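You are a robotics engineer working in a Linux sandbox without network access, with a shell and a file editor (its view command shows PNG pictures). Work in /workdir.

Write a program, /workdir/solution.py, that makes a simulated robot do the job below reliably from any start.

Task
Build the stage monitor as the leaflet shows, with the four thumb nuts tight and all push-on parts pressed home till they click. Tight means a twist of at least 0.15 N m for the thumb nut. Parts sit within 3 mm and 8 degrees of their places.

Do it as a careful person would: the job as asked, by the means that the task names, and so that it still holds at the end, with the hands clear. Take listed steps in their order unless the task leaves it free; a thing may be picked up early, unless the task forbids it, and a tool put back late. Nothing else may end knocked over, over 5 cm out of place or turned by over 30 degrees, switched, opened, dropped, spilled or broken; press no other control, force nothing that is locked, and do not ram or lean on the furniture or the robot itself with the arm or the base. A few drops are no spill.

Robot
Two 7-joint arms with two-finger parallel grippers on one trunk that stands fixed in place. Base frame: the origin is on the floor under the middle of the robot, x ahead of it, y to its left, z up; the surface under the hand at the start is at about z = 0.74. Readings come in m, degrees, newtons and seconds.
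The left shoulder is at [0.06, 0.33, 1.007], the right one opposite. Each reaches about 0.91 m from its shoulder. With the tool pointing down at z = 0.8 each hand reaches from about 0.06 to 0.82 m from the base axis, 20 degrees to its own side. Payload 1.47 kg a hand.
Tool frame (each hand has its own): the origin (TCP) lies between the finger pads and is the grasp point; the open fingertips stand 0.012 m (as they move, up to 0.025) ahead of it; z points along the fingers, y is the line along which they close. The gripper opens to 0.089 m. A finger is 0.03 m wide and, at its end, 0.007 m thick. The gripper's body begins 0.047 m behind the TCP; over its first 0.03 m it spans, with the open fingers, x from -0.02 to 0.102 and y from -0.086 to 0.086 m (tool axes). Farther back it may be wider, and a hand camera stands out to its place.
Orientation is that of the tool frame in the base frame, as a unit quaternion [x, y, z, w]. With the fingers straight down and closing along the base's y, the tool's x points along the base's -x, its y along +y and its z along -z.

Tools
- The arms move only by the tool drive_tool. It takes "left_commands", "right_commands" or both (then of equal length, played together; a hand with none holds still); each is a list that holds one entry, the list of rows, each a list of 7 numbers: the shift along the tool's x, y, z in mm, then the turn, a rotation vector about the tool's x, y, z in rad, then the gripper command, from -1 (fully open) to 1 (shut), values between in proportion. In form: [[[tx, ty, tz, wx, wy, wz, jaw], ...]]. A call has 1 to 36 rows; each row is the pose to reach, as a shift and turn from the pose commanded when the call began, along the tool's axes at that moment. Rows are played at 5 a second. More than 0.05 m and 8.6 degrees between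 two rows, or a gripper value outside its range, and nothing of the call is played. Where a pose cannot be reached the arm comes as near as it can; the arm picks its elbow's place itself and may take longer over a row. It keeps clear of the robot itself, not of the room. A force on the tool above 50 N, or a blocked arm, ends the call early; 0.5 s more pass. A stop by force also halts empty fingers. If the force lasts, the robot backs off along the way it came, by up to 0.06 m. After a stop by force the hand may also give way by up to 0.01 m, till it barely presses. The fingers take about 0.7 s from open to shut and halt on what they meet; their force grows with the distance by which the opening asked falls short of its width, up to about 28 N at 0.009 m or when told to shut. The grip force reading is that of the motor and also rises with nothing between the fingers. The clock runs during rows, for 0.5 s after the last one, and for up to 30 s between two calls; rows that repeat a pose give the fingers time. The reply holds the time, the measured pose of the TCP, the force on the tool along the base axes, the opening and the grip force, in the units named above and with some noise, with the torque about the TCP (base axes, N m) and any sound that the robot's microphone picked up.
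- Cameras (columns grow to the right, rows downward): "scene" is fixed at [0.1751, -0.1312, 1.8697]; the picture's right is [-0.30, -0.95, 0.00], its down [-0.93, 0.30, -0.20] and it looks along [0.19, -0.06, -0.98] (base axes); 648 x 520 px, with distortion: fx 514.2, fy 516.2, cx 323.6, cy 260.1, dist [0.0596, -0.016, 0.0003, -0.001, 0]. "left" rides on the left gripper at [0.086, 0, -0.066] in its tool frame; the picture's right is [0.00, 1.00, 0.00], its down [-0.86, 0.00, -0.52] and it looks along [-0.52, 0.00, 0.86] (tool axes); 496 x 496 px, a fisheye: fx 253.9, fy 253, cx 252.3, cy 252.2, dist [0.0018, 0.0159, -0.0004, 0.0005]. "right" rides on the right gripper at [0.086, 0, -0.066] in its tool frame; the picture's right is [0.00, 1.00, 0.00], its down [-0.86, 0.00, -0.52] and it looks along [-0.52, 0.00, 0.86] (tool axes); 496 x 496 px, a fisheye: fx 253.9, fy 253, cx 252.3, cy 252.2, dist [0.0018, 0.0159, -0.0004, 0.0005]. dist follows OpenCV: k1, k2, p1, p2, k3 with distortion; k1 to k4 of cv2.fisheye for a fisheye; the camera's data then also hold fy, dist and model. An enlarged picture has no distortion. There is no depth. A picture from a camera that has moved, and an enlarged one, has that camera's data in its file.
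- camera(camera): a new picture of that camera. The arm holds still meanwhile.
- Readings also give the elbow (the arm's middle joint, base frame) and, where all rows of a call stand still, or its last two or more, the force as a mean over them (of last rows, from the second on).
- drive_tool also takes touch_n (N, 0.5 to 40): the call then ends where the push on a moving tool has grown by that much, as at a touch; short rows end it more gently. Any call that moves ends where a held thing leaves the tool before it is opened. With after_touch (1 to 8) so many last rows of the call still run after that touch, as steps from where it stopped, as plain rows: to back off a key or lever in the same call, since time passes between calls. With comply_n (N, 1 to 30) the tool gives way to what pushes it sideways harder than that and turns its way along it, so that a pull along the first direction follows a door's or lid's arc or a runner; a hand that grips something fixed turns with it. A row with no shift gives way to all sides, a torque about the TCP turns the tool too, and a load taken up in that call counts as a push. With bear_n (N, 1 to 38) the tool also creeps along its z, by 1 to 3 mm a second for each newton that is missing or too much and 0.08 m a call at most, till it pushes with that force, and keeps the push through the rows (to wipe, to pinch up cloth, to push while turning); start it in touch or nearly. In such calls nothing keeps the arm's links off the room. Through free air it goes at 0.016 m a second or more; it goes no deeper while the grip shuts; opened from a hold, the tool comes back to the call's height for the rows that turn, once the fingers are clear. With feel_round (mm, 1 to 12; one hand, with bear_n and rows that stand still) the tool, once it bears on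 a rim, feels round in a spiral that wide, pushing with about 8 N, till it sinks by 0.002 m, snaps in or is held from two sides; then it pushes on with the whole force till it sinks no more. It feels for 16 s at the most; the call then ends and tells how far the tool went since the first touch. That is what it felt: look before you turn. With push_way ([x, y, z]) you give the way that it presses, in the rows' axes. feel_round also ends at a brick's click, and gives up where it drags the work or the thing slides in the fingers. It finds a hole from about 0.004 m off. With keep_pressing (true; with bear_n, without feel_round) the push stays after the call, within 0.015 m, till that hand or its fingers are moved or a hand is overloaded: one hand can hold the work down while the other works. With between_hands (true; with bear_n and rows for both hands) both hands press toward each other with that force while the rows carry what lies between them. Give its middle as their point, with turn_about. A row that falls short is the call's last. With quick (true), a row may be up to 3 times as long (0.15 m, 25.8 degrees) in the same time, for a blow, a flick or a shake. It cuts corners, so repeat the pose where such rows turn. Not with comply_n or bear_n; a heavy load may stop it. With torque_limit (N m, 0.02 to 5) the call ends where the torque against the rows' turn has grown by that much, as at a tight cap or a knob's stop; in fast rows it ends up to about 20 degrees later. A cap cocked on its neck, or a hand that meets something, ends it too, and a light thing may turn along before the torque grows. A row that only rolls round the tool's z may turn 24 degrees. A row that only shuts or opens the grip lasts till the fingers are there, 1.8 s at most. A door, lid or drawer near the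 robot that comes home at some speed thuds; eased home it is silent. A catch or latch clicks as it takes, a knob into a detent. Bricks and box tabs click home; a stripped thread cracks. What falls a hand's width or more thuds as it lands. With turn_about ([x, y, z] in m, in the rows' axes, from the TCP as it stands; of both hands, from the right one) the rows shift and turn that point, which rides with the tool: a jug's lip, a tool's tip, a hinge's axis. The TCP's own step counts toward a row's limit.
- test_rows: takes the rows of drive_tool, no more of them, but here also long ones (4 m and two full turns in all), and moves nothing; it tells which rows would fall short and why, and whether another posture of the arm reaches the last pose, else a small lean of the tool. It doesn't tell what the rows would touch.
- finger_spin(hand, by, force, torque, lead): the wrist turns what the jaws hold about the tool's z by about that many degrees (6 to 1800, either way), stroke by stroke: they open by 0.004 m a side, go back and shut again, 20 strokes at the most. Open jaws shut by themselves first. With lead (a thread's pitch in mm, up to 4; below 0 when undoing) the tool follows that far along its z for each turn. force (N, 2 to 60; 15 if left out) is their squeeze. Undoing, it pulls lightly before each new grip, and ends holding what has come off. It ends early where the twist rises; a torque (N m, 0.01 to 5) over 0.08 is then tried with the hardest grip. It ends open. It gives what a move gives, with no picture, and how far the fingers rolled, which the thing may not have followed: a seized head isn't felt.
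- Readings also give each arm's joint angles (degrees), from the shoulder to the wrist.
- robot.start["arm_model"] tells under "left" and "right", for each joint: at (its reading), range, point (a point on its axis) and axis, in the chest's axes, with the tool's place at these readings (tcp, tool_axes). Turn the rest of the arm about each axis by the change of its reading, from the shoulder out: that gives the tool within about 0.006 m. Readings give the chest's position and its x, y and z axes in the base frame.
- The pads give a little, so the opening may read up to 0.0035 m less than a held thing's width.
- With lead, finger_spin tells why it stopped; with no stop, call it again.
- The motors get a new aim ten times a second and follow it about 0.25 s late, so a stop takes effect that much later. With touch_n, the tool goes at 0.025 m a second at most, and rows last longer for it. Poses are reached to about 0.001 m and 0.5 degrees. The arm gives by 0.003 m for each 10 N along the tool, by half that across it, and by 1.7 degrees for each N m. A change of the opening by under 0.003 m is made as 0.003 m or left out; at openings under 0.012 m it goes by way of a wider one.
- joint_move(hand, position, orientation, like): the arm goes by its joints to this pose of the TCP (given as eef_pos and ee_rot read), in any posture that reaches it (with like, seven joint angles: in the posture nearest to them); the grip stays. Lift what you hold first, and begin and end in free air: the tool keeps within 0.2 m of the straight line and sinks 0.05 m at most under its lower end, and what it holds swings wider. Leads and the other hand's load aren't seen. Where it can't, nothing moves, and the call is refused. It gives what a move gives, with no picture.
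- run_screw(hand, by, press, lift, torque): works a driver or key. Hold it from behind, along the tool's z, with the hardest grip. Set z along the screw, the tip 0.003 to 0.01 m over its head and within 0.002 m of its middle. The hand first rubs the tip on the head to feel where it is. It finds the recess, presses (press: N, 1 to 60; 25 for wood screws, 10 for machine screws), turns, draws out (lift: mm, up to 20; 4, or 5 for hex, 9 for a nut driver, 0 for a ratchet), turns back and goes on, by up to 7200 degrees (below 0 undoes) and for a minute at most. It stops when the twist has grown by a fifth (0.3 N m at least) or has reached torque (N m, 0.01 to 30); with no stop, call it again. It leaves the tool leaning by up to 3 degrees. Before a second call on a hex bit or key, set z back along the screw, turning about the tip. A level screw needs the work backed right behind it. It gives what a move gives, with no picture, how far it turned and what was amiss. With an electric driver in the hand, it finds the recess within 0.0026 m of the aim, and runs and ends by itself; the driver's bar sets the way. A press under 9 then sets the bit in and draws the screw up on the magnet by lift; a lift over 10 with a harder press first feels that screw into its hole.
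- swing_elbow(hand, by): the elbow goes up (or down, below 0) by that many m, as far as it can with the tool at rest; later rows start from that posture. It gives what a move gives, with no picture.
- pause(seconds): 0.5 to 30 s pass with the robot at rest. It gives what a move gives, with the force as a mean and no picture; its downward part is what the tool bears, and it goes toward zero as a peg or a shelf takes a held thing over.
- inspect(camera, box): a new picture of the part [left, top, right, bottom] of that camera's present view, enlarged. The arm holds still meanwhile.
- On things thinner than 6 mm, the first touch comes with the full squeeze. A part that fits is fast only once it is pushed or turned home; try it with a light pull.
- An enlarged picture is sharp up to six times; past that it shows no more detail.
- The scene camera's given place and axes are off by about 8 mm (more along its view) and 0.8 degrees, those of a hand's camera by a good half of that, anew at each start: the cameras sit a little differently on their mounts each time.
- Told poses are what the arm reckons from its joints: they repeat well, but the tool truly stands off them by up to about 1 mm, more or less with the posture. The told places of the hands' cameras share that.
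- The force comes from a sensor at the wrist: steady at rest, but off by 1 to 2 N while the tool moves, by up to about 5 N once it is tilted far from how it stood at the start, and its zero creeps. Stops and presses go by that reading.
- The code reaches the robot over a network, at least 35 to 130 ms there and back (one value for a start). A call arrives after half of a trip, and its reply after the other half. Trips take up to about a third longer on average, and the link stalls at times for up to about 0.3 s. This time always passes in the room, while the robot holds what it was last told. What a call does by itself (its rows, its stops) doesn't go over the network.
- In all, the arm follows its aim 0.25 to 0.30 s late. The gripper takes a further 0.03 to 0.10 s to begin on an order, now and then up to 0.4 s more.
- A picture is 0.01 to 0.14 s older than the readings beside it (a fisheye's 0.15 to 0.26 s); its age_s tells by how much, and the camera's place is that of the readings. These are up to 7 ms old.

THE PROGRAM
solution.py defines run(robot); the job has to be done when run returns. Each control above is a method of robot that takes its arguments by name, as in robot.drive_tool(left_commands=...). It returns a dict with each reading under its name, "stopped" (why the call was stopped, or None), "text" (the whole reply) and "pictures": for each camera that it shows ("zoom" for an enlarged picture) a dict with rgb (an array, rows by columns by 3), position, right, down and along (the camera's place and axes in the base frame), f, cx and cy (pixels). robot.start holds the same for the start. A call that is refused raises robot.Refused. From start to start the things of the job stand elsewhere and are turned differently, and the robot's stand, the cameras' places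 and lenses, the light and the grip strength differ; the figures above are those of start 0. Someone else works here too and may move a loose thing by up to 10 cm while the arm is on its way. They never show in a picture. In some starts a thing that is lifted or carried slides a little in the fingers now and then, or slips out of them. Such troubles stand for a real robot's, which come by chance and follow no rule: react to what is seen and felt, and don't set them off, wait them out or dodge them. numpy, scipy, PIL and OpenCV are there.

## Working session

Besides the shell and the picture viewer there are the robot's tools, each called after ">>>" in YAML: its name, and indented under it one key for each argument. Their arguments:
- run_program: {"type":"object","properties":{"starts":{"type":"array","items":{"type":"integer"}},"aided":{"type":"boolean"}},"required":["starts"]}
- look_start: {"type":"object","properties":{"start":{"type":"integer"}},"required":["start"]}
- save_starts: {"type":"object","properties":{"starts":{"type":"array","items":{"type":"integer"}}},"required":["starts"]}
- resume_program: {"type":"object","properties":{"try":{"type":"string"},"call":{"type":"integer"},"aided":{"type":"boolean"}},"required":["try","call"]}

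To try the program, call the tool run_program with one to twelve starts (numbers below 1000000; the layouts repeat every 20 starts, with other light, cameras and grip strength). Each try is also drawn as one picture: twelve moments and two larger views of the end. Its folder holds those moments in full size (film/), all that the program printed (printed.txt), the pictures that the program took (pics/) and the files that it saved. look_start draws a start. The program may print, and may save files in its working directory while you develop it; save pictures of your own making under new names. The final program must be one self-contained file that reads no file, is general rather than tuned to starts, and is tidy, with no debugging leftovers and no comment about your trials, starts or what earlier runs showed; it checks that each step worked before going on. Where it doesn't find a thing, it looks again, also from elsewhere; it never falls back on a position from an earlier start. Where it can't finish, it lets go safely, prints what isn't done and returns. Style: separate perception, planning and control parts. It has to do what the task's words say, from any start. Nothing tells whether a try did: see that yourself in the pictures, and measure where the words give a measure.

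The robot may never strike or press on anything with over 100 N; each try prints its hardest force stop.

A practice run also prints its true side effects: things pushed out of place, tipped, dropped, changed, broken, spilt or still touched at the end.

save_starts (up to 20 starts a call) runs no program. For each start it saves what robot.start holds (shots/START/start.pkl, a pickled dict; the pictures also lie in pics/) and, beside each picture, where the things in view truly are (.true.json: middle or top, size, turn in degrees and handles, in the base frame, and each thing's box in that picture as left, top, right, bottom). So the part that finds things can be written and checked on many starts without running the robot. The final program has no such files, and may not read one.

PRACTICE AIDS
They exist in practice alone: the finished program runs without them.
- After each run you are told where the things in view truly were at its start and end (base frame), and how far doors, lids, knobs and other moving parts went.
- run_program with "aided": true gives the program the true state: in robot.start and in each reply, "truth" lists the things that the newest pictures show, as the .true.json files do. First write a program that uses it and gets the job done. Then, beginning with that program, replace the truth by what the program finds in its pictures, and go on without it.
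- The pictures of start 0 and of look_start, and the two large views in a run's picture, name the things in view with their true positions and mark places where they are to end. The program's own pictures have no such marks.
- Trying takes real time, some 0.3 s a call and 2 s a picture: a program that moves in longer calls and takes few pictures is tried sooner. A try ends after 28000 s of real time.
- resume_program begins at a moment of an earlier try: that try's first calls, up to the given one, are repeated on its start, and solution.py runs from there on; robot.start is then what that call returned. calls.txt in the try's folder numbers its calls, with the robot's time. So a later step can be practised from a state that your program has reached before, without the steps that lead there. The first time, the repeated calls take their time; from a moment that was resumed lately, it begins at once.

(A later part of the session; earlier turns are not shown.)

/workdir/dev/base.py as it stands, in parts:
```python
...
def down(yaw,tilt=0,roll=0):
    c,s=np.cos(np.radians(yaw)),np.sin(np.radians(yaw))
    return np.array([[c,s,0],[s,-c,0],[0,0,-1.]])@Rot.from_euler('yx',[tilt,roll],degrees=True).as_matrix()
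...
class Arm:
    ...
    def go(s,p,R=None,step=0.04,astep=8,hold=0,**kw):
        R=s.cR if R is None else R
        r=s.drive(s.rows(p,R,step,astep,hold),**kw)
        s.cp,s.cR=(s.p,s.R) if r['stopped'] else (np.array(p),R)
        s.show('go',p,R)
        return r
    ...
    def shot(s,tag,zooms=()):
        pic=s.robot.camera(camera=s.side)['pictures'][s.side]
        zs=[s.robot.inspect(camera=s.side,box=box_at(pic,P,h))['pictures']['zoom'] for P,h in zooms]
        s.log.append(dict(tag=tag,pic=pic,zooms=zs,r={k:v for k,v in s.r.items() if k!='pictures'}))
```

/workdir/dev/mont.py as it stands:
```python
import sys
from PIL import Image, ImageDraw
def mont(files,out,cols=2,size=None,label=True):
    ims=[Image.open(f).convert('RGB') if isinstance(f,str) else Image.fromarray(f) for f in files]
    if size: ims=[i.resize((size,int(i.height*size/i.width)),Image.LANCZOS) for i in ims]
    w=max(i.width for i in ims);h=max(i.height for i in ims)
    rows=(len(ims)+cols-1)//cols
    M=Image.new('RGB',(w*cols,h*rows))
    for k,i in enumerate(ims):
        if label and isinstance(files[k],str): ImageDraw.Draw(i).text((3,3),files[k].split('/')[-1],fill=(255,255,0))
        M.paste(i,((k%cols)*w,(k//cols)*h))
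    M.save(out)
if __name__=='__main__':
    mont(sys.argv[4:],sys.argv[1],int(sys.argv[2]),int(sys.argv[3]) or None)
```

View /tmp/a.png

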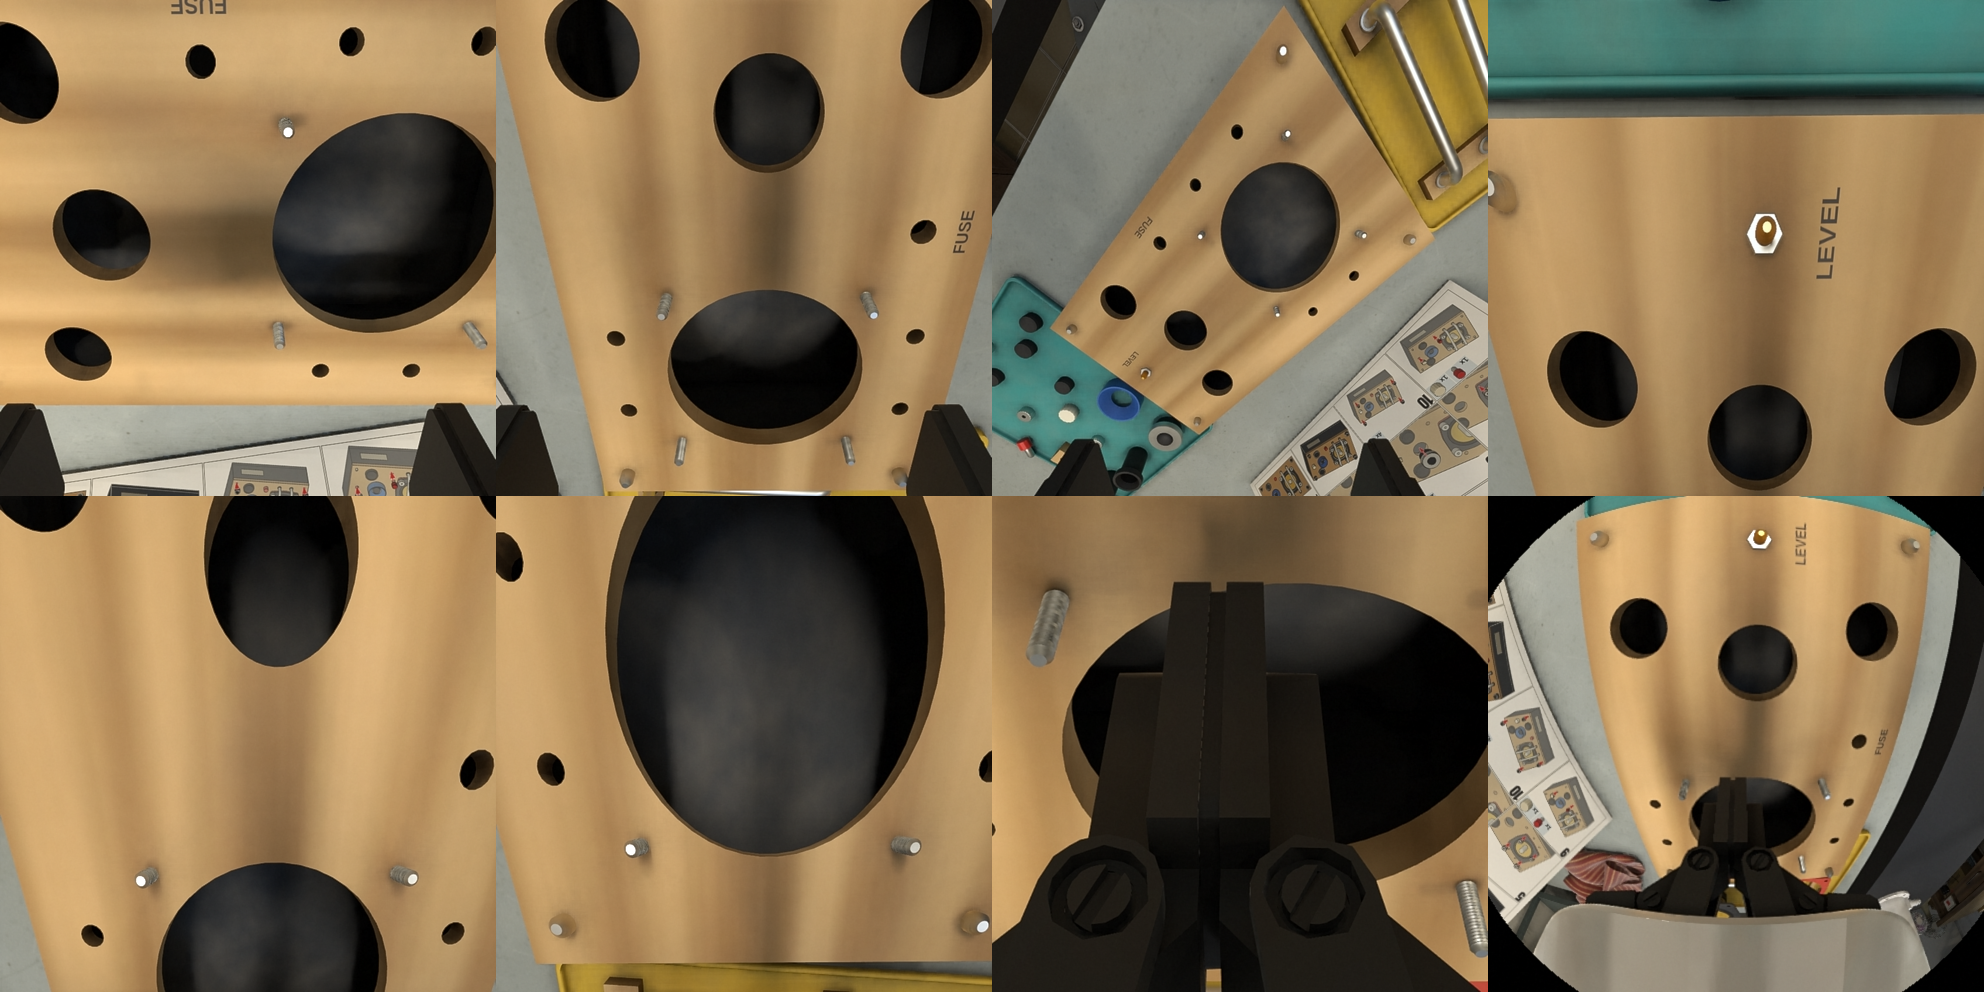

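```bash
cd /workdir; cat > dev/vis.py <<'EOF'
import numpy as np, cv2
from scipy.spatial.transform import Rotation as Rot
from scipy.optimize import least_squares
from scipy import ndimage
class View:
    def __init__(s,pic,mount=np.zeros(6)):
        s.rgb=pic['rgb'].astype(np.float32); s.pic=pic
        s.R0=Rot.from_matrix(np.array([pic['right'],pic['down'],pic['along']]).T).as_matrix(); s.p0=np.array(pic['position'],float)
        s.f=np.array([pic['f'],pic.get('fy',pic['f'])]); s.c=np.array([pic['cx'],pic['cy']])
        s.k=np.array(pic['dist']) if pic.get('model')=='fisheye' else None
        s.set_mount(mount)
    def set_mount(s,m):
        s.p=s.p0+s.R0@m[:3]; s.R=s.R0@Rot.from_rotvec(m[3:6]).as_matrix()
    def project(s,P):
        q=(np.asarray(P)-s.p)@s.R
        if s.k is None: return q[...,:2]/np.maximum(q[...,2:],1e-6)*s.f+s.c
        r=np.maximum(np.hypot(q[...,0],q[...,1]),1e-9); t=np.arctan2(r,q[...,2]); t2=t*t
        d=t*(1+t2*(s.k[0]+t2*(s.k[1]+t2*(s.k[2]+t2*s.k[3]))))
        return q[...,:2]*(d/r)[...,None]*s.f+s.c
    def rays(s,uv):
        u=(np.asarray(uv,float)-s.c)/s.f
        if s.k is None: q=np.concatenate([u,np.ones(u.shape[:-1]+(1,))],-1)
        else:
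            d=np.maximum(np.linalg.norm(u,axis=-1),1e-9); t=d.copy()
            for _ in range(8):
                t2=t*t; t=d/(1+t2*(s.k[0]+t2*(s.k[1]+t2*(s.k[2]+t2*s.k[3]))))
            q=np.concatenate([u*(np.sin(t)/d)[...,None],np.cos(t)[...,None]],-1)
        q=q@s.R.T
        return q/np.linalg.norm(q,axis=-1,keepdims=True)
    def on_plane(s,uv,z):
        d=s.rays(uv); return s.p+d*((z-s.p[2])/d[...,2])[...,None]
    def sample(s,uv,img=None):
        uv=np.asarray(uv,np.float32); sh=uv.shape[:-1]
        m=uv.reshape(sh[0],-1,2)
        o=cv2.remap(s.rgb if img is None else img,m,None,cv2.INTER_LINEAR)
        return o.reshape(sh+o.shape[2:])
    def inside(s,uv,m=2):
        h,w=s.rgb.shape[:2]
        return (uv[...,0]>m)&(uv[...,1]>m)&(uv[...,0]<w-1-m)&(uv[...,1]<h-1-m)
    def ortho(s,o,ex,ey,nx,ny):
        i,j=np.mgrid[:ny,:nx]
        return s.sample(s.project(np.asarray(o)+j[...,None]*np.asarray(ex)+i[...,None]*np.asarray(ey)))
EOF
python3 - <<'EOF'
import pickle,sys,numpy as np,cv2
sys.path.insert(0,'dev')
from vis import *
log=pickle.load(open('runs/005_start12/log.pkl','rb'))
v=View(log[9]['pic'])
o=v.ortho([0.3,-0.4,0.84],[0.0005,0,0],[0,0.0005,0],600,800)
m=(o[...,0]<110).astype(np.uint8)
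n,l,st,c=cv2.connectedComponentsWithStats(m)
for i in range(1,n):
    if st[i,4]>100: print(np.round(c[i]*.0005+[.3,-.4],4),np.sqrt(st[i,4]/np.pi)*.5)
cv2.imwrite('/tmp/a.png',o[...,::-1])
EOF
```

```text
[ 0.4407 -0.37  ] 62.600260273262386
[ 0.5323 -0.3848] 9.52461639974967
[ 0.4384 -0.3266] 2.945156090686586
[ 0.3792 -0.2827] 15.731685749082876
[ 0.5006 -0.2826] 15.721565654276086
[ 0.4398 -0.2611] 20.16139193252045
[ 0.3747 -0.216 ] 4.803901200932928
[ 0.4394 -0.1411] 47.788223218964795
[ 0.3686 -0.1638] 3.721085869607808
[ 0.5102 -0.1636] 3.742410318509555
[ 0.3685 -0.1187] 3.721085869607808
[ 0.5101 -0.1182] 3.805666803775979
[ 0.3823 -0.0506] 14.74198340766883
[ 0.5233 -0.0443] 3.949327084834294
[ 0.4228 -0.0263] 10.823032759612019
[ 0.5888 -0.0134] 14.345289868727669
[ 0.4972 -0.0235] 6.401749592585065
[ 0.4266 -0.0064] 4.703460118867115[ WARN:0@0.661] global loadsave.cpp:1063 imwrite_ Unsupported depth image for selected encoder is fallbacked to CV_8U.
```

View /tmp/a.png

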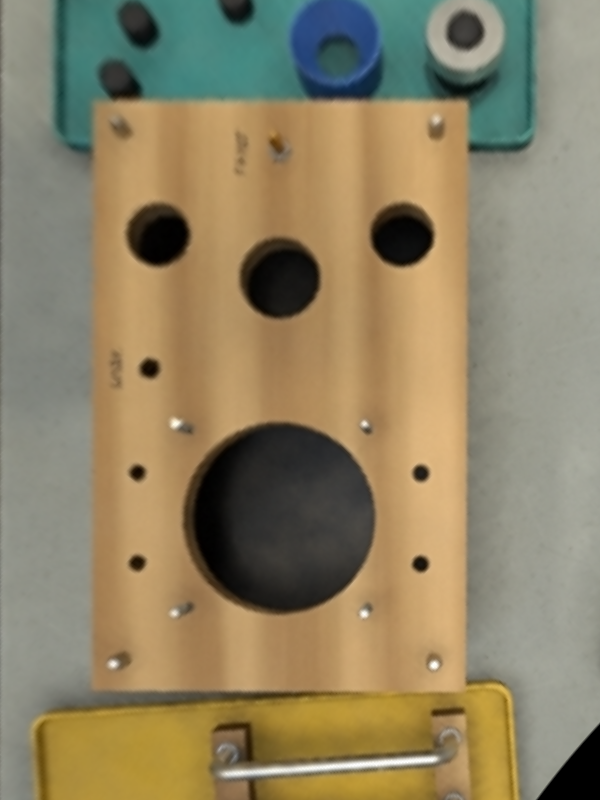

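```bash
cd /workdir; cat >> dev/vis.py <<'EOF'
def find_edges(v,P,N,reach,chan,first=0.5,minstep=15,occl=None):
    """P points, N 3D direction toward the bright side. returns idx, uv, normal2d"""
    a=v.project(P); 
    return a
def edges(v,P,T,O,reach,img,minstep=12,first=0.55):
    a=v.project(P); t=v.project(P+T*1e-4)-a; n=np.stack([t[:,1],-t[:,0]],1); n/=np.linalg.norm(n,axis=1,keepdims=True)
    o=v.project(P+O*1e-4)-a; n*=np.sign((n*o).sum(1))[:,None]
    sc=np.median(np.linalg.norm(t,axis=1))/1e-4
    r=max(3.,reach*sc); s=np.arange(-np.ceil(r)-1.5,np.ceil(r)+1.6,0.5)
    uv=a[:,None]+s[None,:,None]*n[:,None]
    ok=v.inside(uv).all(1)
    pr=v.sample(uv,img); g=ndimage.gaussian_filter1d(pr,1.6,axis=1,order=1,mode='nearest')*4*2
    pk=(g[:,1:-1]>=g[:,:-2])&(g[:,1:-1]>g[:,2:])&(g[:,1:-1]>np.maximum(minstep,first*g.max(1))[:,None])
    ok&=pk.any(1); k=pk.shape[1]-np.argmax(pk[:,::-1],1)
    i=np.arange(len(P)); l,m,h=g[i,k-1],g[i,k],g[i,k+1]
    d=s[k]+0.5*0.5*(l-h)/np.minimum(l-2*m+h,-1e-6)
    return ok,a+d[:,None]*n,n,sc
EOF
cat > dev/ba.py <<'EOF'
import pickle,sys,numpy as np,cv2
sys.path.insert(0,'dev')
from vis import *
np.set_printoptions(suppress=True,linewidth=160,precision=2)
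log=pickle.load(open('runs/005_start12/log.pkl','rb'))[:25]
H=np.array([[0,62,48],[0,-60,20.3],[-62,-82,16],[62,-82,16],[-66,-14,5],[-72,39,4],[-72,85,4],[72,39,4],[72,85,4]])*1e-3
def rz(a): return np.array([[np.cos(a),-np.sin(a),0],[np.sin(a),np.cos(a),0],[0,0,1]])
def model(H,hs):
    P=[];T=[];O=[]
    for x,y,r in H0:
        a=np.linspace(0,2*np.pi,16 if r<.01 else 40,endpoint=False)
        O.append(np.c_[np.cos(a),np.sin(a),0*a]);T.append(np.c_[-np.sin(a),np.cos(a),0*a])
    for (x,y,r),o in zip(H,O): P.append(np.array([x,y,0])+r*o)
    u=np.linspace(-.9,.9,20)
    for k,sg in enumerate((-1,1)):
        P.append(np.c_[0*u+hs[k],u*.15,0*u]);T.append(np.tile([0,1,0],(20,1)));O.append(np.tile([-sg,0,0],(20,1)))
        P.append(np.c_[u*.095,0*u+hs[2+k],0*u]);T.append(np.tile([1,0,0],(20,1)));O.append(np.tile([0,-sg,0],(20,1)))
    return np.vstack(P),np.vstack(T),np.vstack(O)
H0=H.copy(); hs=np.array([-.095,.095,-.15,.15])
def run(kind,perview):
    views=[View(l['zooms'][0] if kind=='z' else l['pic']) for l in log]
    for v in views:
        v.img=v.rgb[...,0]-0.5*v.rgb[...,2]
    nv=len(views)
    x=np.r_[np.zeros(6),0.442,-.203,.84,0,H.ravel(),hs,np.zeros(6*nv)]
    for it,reach in enumerate((.012,.006,.003,.002,.0015,.0015)):
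        def unpack(x): 
            P,T,O=model(x[10:37].reshape(-1,3),x[37:41]);R=rz(x[9]);return P@R.T+x[6:9],T@R.T,O@R.T
        def setv(x):
            for i,v in enumerate(views): v.set_mount(x[:6]+x[41+6*i:47+6*i])
        setv(x);P,T,O=unpack(x)
        E=[edges(v,P,T,O,reach,v.img) for v in views]
        free=np.zeros(len(x),bool);free[:10]=1
        if it>=2: free[10:41]=1;free[[10,13,11]]=0
        if it>=4 and perview: free[41:]=1
        def res(y):
            z=x.copy();z[free]=y;setv(z);P,_,_=unpack(z)
            r=[(((v.project(P[ok])-uv[ok])*n[ok]).sum(1))/sc*1000 for v,(ok,uv,n,sc) in zip(views,E)]
            res.r=r
            r=np.concatenate(r); c=max(.15,reach*100); r=np.sign(r)*np.sqrt(np.log1p((r/c)**2))*c
            return np.r_[r,(z[41:].reshape(-1,6)/[.0004,.0004,.0004,.001,.001,.001]).ravel()*.3]
        s=least_squares(res,x[free],x_scale=1e-3,max_nfev=12);x[free]=s.x;res(s.x)
    print(kind,perview,'mount',x[:3]*1e3,np.degrees(x[3:6]),'cab',x[6:9]*1e3,np.degrees(x[9]))
    print(x[10:37].reshape(-1,3).T*1e3,x[37:41]*1e3)
    print(np.array([np.median(abs(r)) for r in res.r]))
    if perview: print(x[41:].reshape(-1,6).std(0)*[1e3,1e3,1e3,57,57,57])
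    return x
x=run('z',0);run('f',0);run('z',1)
EOF
time python3 dev/ba.py
```

```text
z 0 mount [ 3.85  0.77 -3.77] [-0.12 -0.21  0.11] cab [ 440.82 -204.88  839.52] 0.046143539040648704
[[  0.     0.   -62.11  62.14 -66.17 -72.16 -72.12  72.17  72.12]
 [ 62.   -60.18 -82.24 -82.28 -14.09  38.97  84.93  39.02  85.12]
 [ 49.01  20.65  16.31  16.35   5.28   4.27   4.2    4.29   4.28]] [ -95.05   95.27 -150.5   149.76]
[0.08 0.15 0.12 0.06 0.05 0.18 0.17 0.09 0.2  0.21 0.15 0.22 0.12 0.07 0.18 0.2  0.08 0.15 0.17 0.06 0.06 0.05 0.09 0.13 0.09]
f 0 mount [ 4.05  0.84 -3.8 ] [-0.2  -0.17  0.12] cab [ 440.82 -204.87  839.52] 0.018685604905340027
[[  0.     0.   -62.12  62.15 -66.12 -72.15 -72.14  72.16  72.16]
 [ 62.   -60.18 -82.24 -82.18 -14.13  38.92  84.95  39.01  85.11]
 [ 48.89  20.5   16.15  16.15   5.11   4.07   4.05   4.08   4.08]] [ -95.06   95.14 -150.49  150.04]
[0.13 0.2  0.13 0.09 0.12 0.22 0.18 0.14 0.32 0.29 0.17 0.21 0.18 0.13 0.2  0.2  0.11 0.14 0.2  0.13 0.1  0.1  0.15 0.31 0.19]
z 1 mount [ 3.86  1.11 -3.94] [-0.1  -0.22  0.14] cab [ 440.8  -204.85  840.03] 0.015251109674816422
[[  0.     0.   -62.02  62.08 -66.04 -72.04 -72.02  72.05  72.04]
 [ 62.   -60.08 -82.1  -82.1  -14.05  38.96  84.97  39.03  85.05]
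 [ 48.96  20.62  16.29  16.32   5.26   4.26   4.22   4.27   4.26]] [ -95.02   95.1  -150.21  150.08]
[0.03 0.03 0.04 0.03 0.03 0.04 0.04 0.03 0.11 0.1  0.09 0.08 0.03 0.04 0.03 0.03 0.05 0.04 0.04 0.04 0.02 0.03 0.02 0.02 0.02]
[0.11 0.12 0.15 0.02 0.02 0.02]
real	0m18.363s
user	0m31.094s
sys	0m0.498s
```

```bash
cd /workdir; cat >> dev/vis.py <<'EOF'
def side_sheet(v,base,half=0.03,h0=-0.005,h1=0.055,res=0.0001):
    """project picture on the vertical plane through base that faces the camera; mm grid"""
    d=np.asarray(base)-v.p; d[2]=0; d/=np.linalg.norm(d); e=np.array([d[1],-d[0],0])
    nx=int(2*half/res);ny=int((h1-h0)/res)
    im=v.ortho(np.asarray(base)-e*half+[0,0,h1],e*res,[0,0,-res],nx,ny).astype(np.uint8).copy()
    ticks(im,-half,h1,res,-1); return im
def ticks(im,x0,y0,res,sy=1,step=5):
    ny,nx=im.shape[:2]
    for m in range(-200,200):
        x=int(round((m*1e-3-x0)/res)); y=int(round((m*1e-3-y0)/res*sy))
        L=10 if m%step==0 else 4
        if 0<=x<nx:
            cv2.line(im,(x,ny-L),(x,ny),(255,0,255),1)
            if m%step==0: cv2.putText(im,str(m),(x-8,ny-13),0,.35,(255,0,255),1)
        if 0<=y<ny:
            cv2.line(im,(0,y),(L,y),(255,0,255),1)
            if m%step==0: cv2.putText(im,str(m),(12,y+4),0,.35,(255,0,255),1)
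    for a in range(-200,200,step):
        for b in range(-200,200,step):
            x=int(round((a*1e-3-x0)/res)); y=int(round((b*1e-3-y0)/res*sy))
            if 0<=x<nx and 0<=y<ny: cv2.circle(im,(x,y),1,(0,255,0),-1)
def top_sheet(v,c,half=0.03,res=0.0001):
    n=int(2*half/res)
    im=v.ortho(np.asarray(c)+[-half,half,0],[res,0,0],[0,-res,0],n,n).astype(np.uint8).copy()
    ticks(im,-half,half,res,-1); return im
EOF
cat dev/base.py > solution.py; cat >> solution.py <<'EOF'
def print(*a):
    open('log.txt','a').write(' '.join(map(str,a))+'\n')
def run(robot):
    L=Arm(robot,'left');A=Arm(robot,'right')
    L.go([0.40,0.25,1.05],down(-135))
    c=np.array([0.4408,-0.2049,0.84])
    def look(A,tag,P,h,yaw,dist,elev):
        # camera sees P from the given elevation
        tilt=elev-59
        R=down(yaw,tilt)
        cam=np.array(P)+dist*np.array([np.cos(np.radians(yaw))*np.cos(np.radians(elev)),np.sin(np.radians(yaw))*np.cos(np.radians(elev)),np.sin(np.radians(elev))])
        A.go(cam-R@[0.0864,0,-0.066],R,hold=2);A.shot(tag,[(P,h)]);A.log[-1]['P']=np.array(P)
    for tag,P in (('stud',[-.046,.016,.01]),('pin',[-.08,-.135,.005]),('shaft',[0,-.127,.008])):
        look(A,tag,c+P,.02,-90,.17,90); look(A,tag,c+P,.02,-90,.17,40)
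    for tag,P,h in (('tweeter',[0.537,-0.445,0.763],.04),('port',[0.537,-0.6,0.774],.045),('horn',[.455,-.445,.757],.04),('nut',[.371,-.571,.751],.02),('bumper',[.31,-.542,.753],.02),('knob',[.418,-.532,.753],.03),('block',[.465,-.60,.755],.035),('fuse',[.415,-.635,.752],.04)):
        look(A,tag,P,h,-135,.20,90);  look(A,tag,P,h,-135,.20,45)
        A.go(A.cp+[0,0,.04])
    A.go([.4,-.55,1.05],down(-135))
    L.go([0.45,0.05,1.05],down(-135))
    for y in (-135,-45,45,135):
        L.go(c+[0,0.04,0.14],down(y),hold=2);L.shot('cab',[(c+[0,.04,0],0.09)])
    L.go([0.40,0.1,1.0],down(90))
    L.go([0.40,0.1,1.0],down(0))
    L.go([0.40,0.1,1.0],down(-135))
    for tag,P,h in (('gasket',[0.347,0.154,0.755],.075),('woofer',[0.509,0.172,0.79],.08),('bar',[.46,.026,.771],.09),('leg',[.39,.052,.765],.035)):
        look(L,tag,P,h,-180,.22,90);  look(L,tag,P,h,-180,.24,40)
        L.go(L.cp+[0,0,.08])
    L.go([0.45,0.1,1.0],down(-90));L.go([0.45,0.1,1.0],down(0));L.go([0.45,0.1,1.0],down(90))
    look(L,'bar',[.46,.047,.771],.09,90,.26,50)
    pickle.dump((A.log,L.log),open('log.pkl','wb'))
EOF
python3 -c "
import sys;sys.path.insert(0,'dev')
from base import *
print(down(0,-20).round(2))"
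```

```text
[[ 0.94  0.   -0.34]
 [ 0.   -1.    0.  ]
 [-0.34  0.   -0.94]]
```

>>> run_program:
  starts: [12]

```text
start 12: the program ran to its end; ended at 132 s after 126 calls; force stops 1, the hardest at 50 N; side effects: none; picture: runs/006_start12/film.png
truly, at the start (base frame, m): woofer gasket middle [0.347, 0.154, 0.755], turned -94.0 degrees; yellow-cone woofer middle [0.509, 0.172, 0.782], turned -173.0 degrees; dome tweeter middle [0.537, -0.445, 0.763], turned -90.0 degrees; port tube middle [0.537, -0.525, 0.774], turned -90.0 degrees; port tube middle [0.537, -0.6, 0.774], turned -90.0 degrees; thumb nut middle [0.329, -0.67, 0.746], turned -136.0 degrees; thumb nut middle [0.475, -0.545, 0.751], turned -83.0 degrees; thumb nut middle [0.282, -0.506, 0.751], turned 14.0 degrees; thumb nut middle [0.371, -0.571, 0.751], turned -38.0 degrees; tweeter horn middle [0.455, -0.445, 0.757], turned -90.0 degrees; guard bar middle [0.461, 0.047, 0.771], turned -94.0 degrees; guard bar middle [0.458, 0.005, 0.771], turned -94.0 degrees; rubber bumper middle [0.31, -0.43, 0.753], turned -90.0 degrees; rubber bumper middle [0.322, -0.469, 0.753], turned 135.0 degrees; rubber bumper middle [0.31, -0.542, 0.753], turned -90.0 degrees; rubber bumper middle [0.386, -0.485, 0.753], turned -179.0 degrees
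truly, at the end (base frame, m): woofer gasket middle [0.347, 0.154, 0.755], turned -94.0 degrees; yellow-cone woofer middle [0.509, 0.172, 0.782], turned -173.0 degrees; dome tweeter middle [0.537, -0.445, 0.763], turned -90.0 degrees; port tube middle [0.537, -0.525, 0.774], turned -90.0 degrees; port tube middle [0.537, -0.6, 0.774], turned -90.0 degrees; thumb nut middle [0.329, -0.67, 0.746], turned -136.0 degrees; thumb nut middle [0.475, -0.545, 0.751], turned -83.0 degrees; thumb nut middle [0.282, -0.506, 0.751], turned 14.0 degrees; thumb nut middle [0.371, -0.571, 0.751], turned -38.0 degrees; tweeter horn middle [0.455, -0.445, 0.757], turned -90.0 degrees; guard bar middle [0.461, 0.047, 0.771], turned -94.0 degrees; guard bar middle [0.458, 0.005, 0.771], turned -94.0 degrees; rubber bumper middle [0.31, -0.43, 0.753], turned -90.0 degrees; rubber bumper middle [0.322, -0.469, 0.753], turned 135.0 degrees; rubber bumper middle [0.31, -0.542, 0.753], turned -90.0 degrees; rubber bumper middle [0.386, -0.485, 0.753], turned -179.0 degrees
```

```bash
cd /workdir; grep -v "None" runs/006_start12/log.txt | cut -c1-220; python3 - <<'EOF'
import pickle,sys,numpy as np
sys.path.insert(0,'dev')
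from mont import mont
A,L=pickle.load(open('runs/006_start12/log.pkl','rb'))
mont([l['zooms'][0]['rgb'] for l in A],'/tmp/a.png',6)
mont([l['zooms'][0]['rgb'] for l in L[4:]],'/tmp/b.png',5)
EOF
```

```text
l go [0.5491 0.172  0.9089] err [-62.6  -5.6   9.5] [ -0.09 -10.72  -0.33] stopped in row 8 (left hand): the force on the tool passed its limit at 50 N (the readings are from after the stop); the commanded pose is now th
```

View /tmp/a.png

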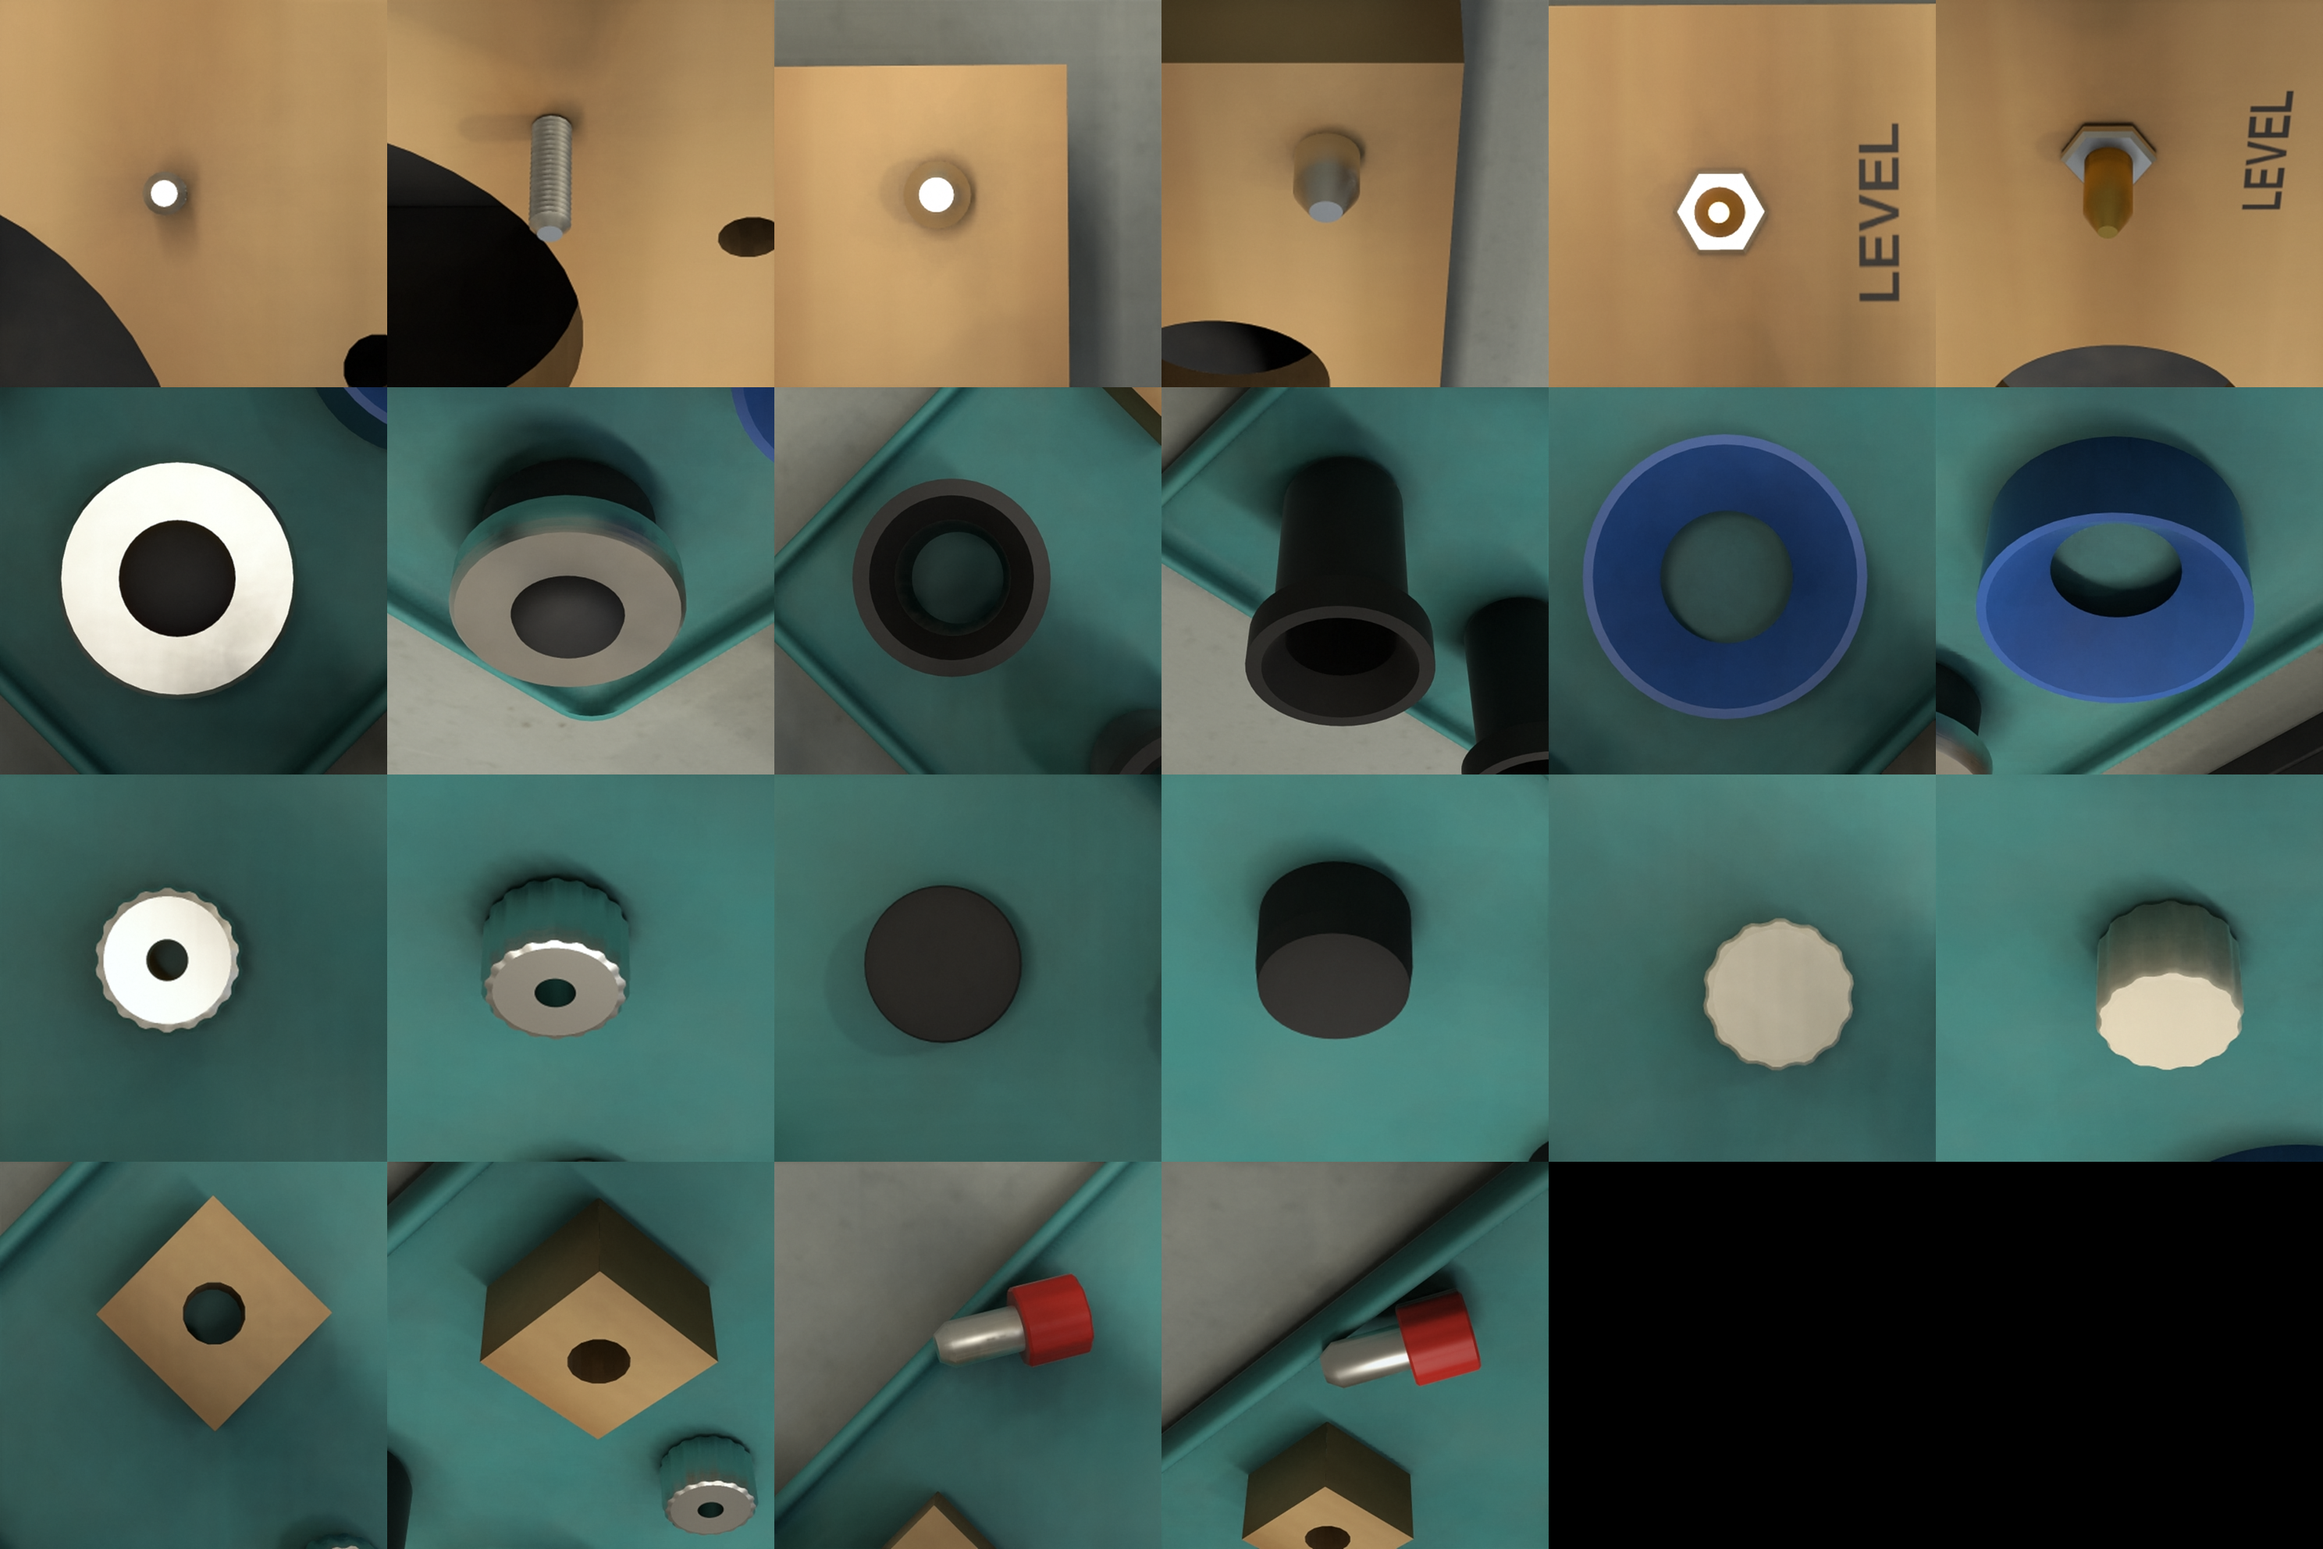

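View /tmp/b.png

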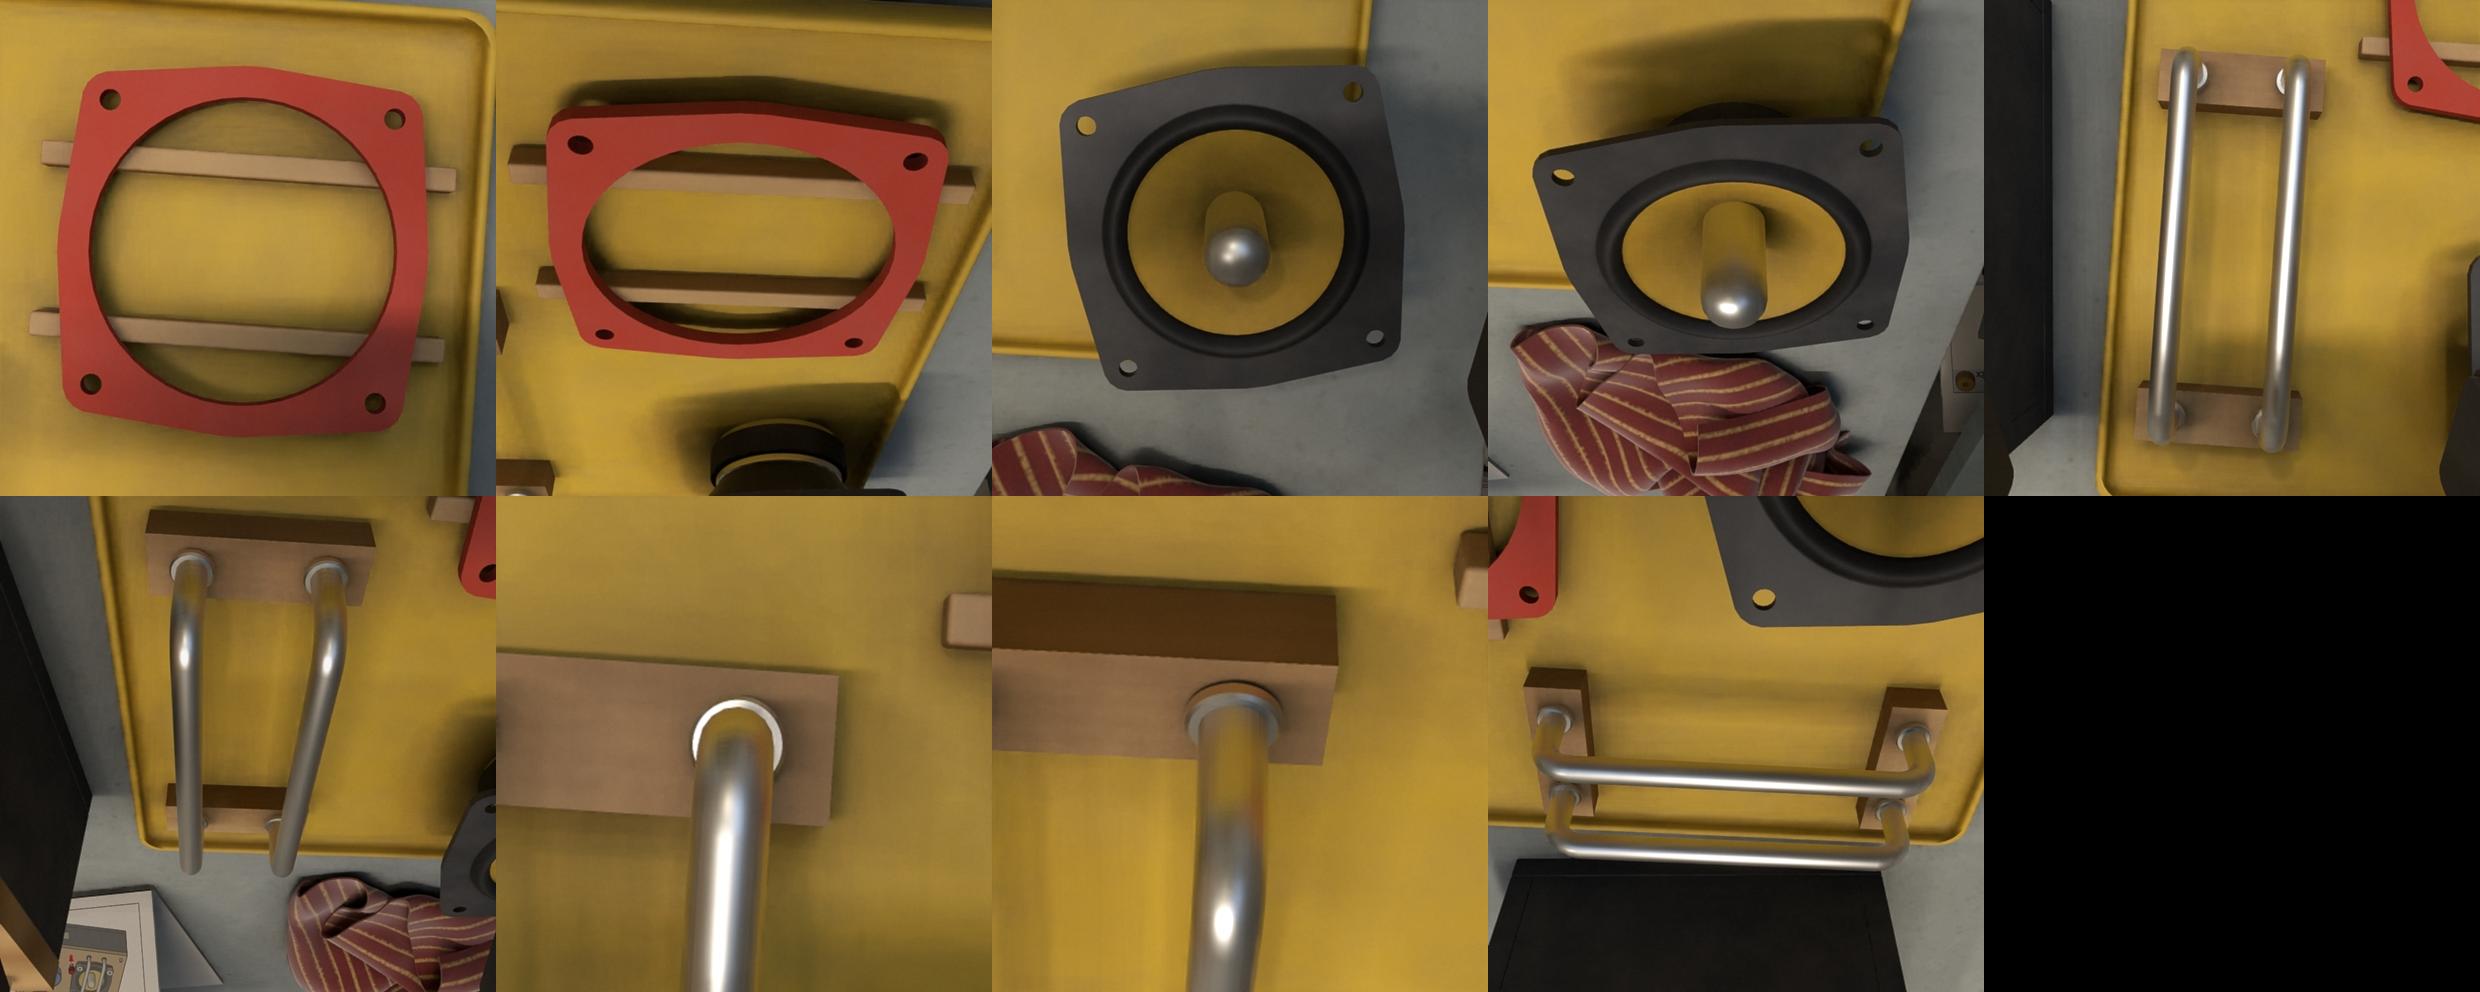

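```bash
cd /workdir; grep -B3 -A2 "stopped" runs/006_start12/log.txt | cut -c1-420; ls runs/006_start12/film; python3 dev/mont.py /tmp/a.png 3 0 runs/006_start12/film/09*.png shots/{11,13,18,10,8}/pics/000_scene.png
```

```text
l go [0.3871 0.154  0.8739] err [-0.6 -0.7 -0.1] [-0.11 -0.04  0.03] None 98.5 F [-0.6, 0.1, 0.1] gap 0.0889 [ 131  -76  -84  115  -46  101 -111]
l go [0.2663 0.154  0.875 ] err [-0.  -0.6 -0.1] [0.21 0.11 0.15] None 101.2 F [-0.3, 0.2, 0.2] gap 0.0889 [108 -74 -54 168 -71  84 -80]
l go [0.2663 0.154  0.955 ] err [-0.9 -0.6  0.2] [-0.02 -0.11  0.11] None 102.4 F [-0.3, 0.1, 0.2] gap 0.0889 [110 -75 -40 159 -57  93 -84]
l go [0.5491 0.172  0.9089] err [-62.6  -5.6   9.5] [ -0.09 -10.72  -0.33] stopped in row 8 (left hand): the force on the tool passed its limit at 50 N (the readings are from after the stop); the commanded pose is now the measured one 104.6 F [-0.6, 0.1, 0.1] gap 0.0889 [ 136  -71  -82   99  -52  105 -120]
l go [0.4283 0.172  0.91  ] err [0.5 0.4 0.4] [0.23 0.11 0.04] None 106.8 F [-0.1, 0.1, 0.1] gap 0.0889 [ 110  -71  -67  145  -80   83 -101]
l go [0.4283 0.172  0.99  ] err [0.5 0.6 0.4] [ 0.13  0.11 -0.09] None 108.1 F [-0.3, 0.3, 0.3] gap 0.0889 [ 111  -69  -56  137  -69   90 -104]
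00_0s.png
01_12s.png
02_23s.png
03_35s.png
04_47s.png
05_59s.png
06_70s.png
07_83s.png
08_96s.png
09_107s.png
10_120s.png
11_132s.png
```

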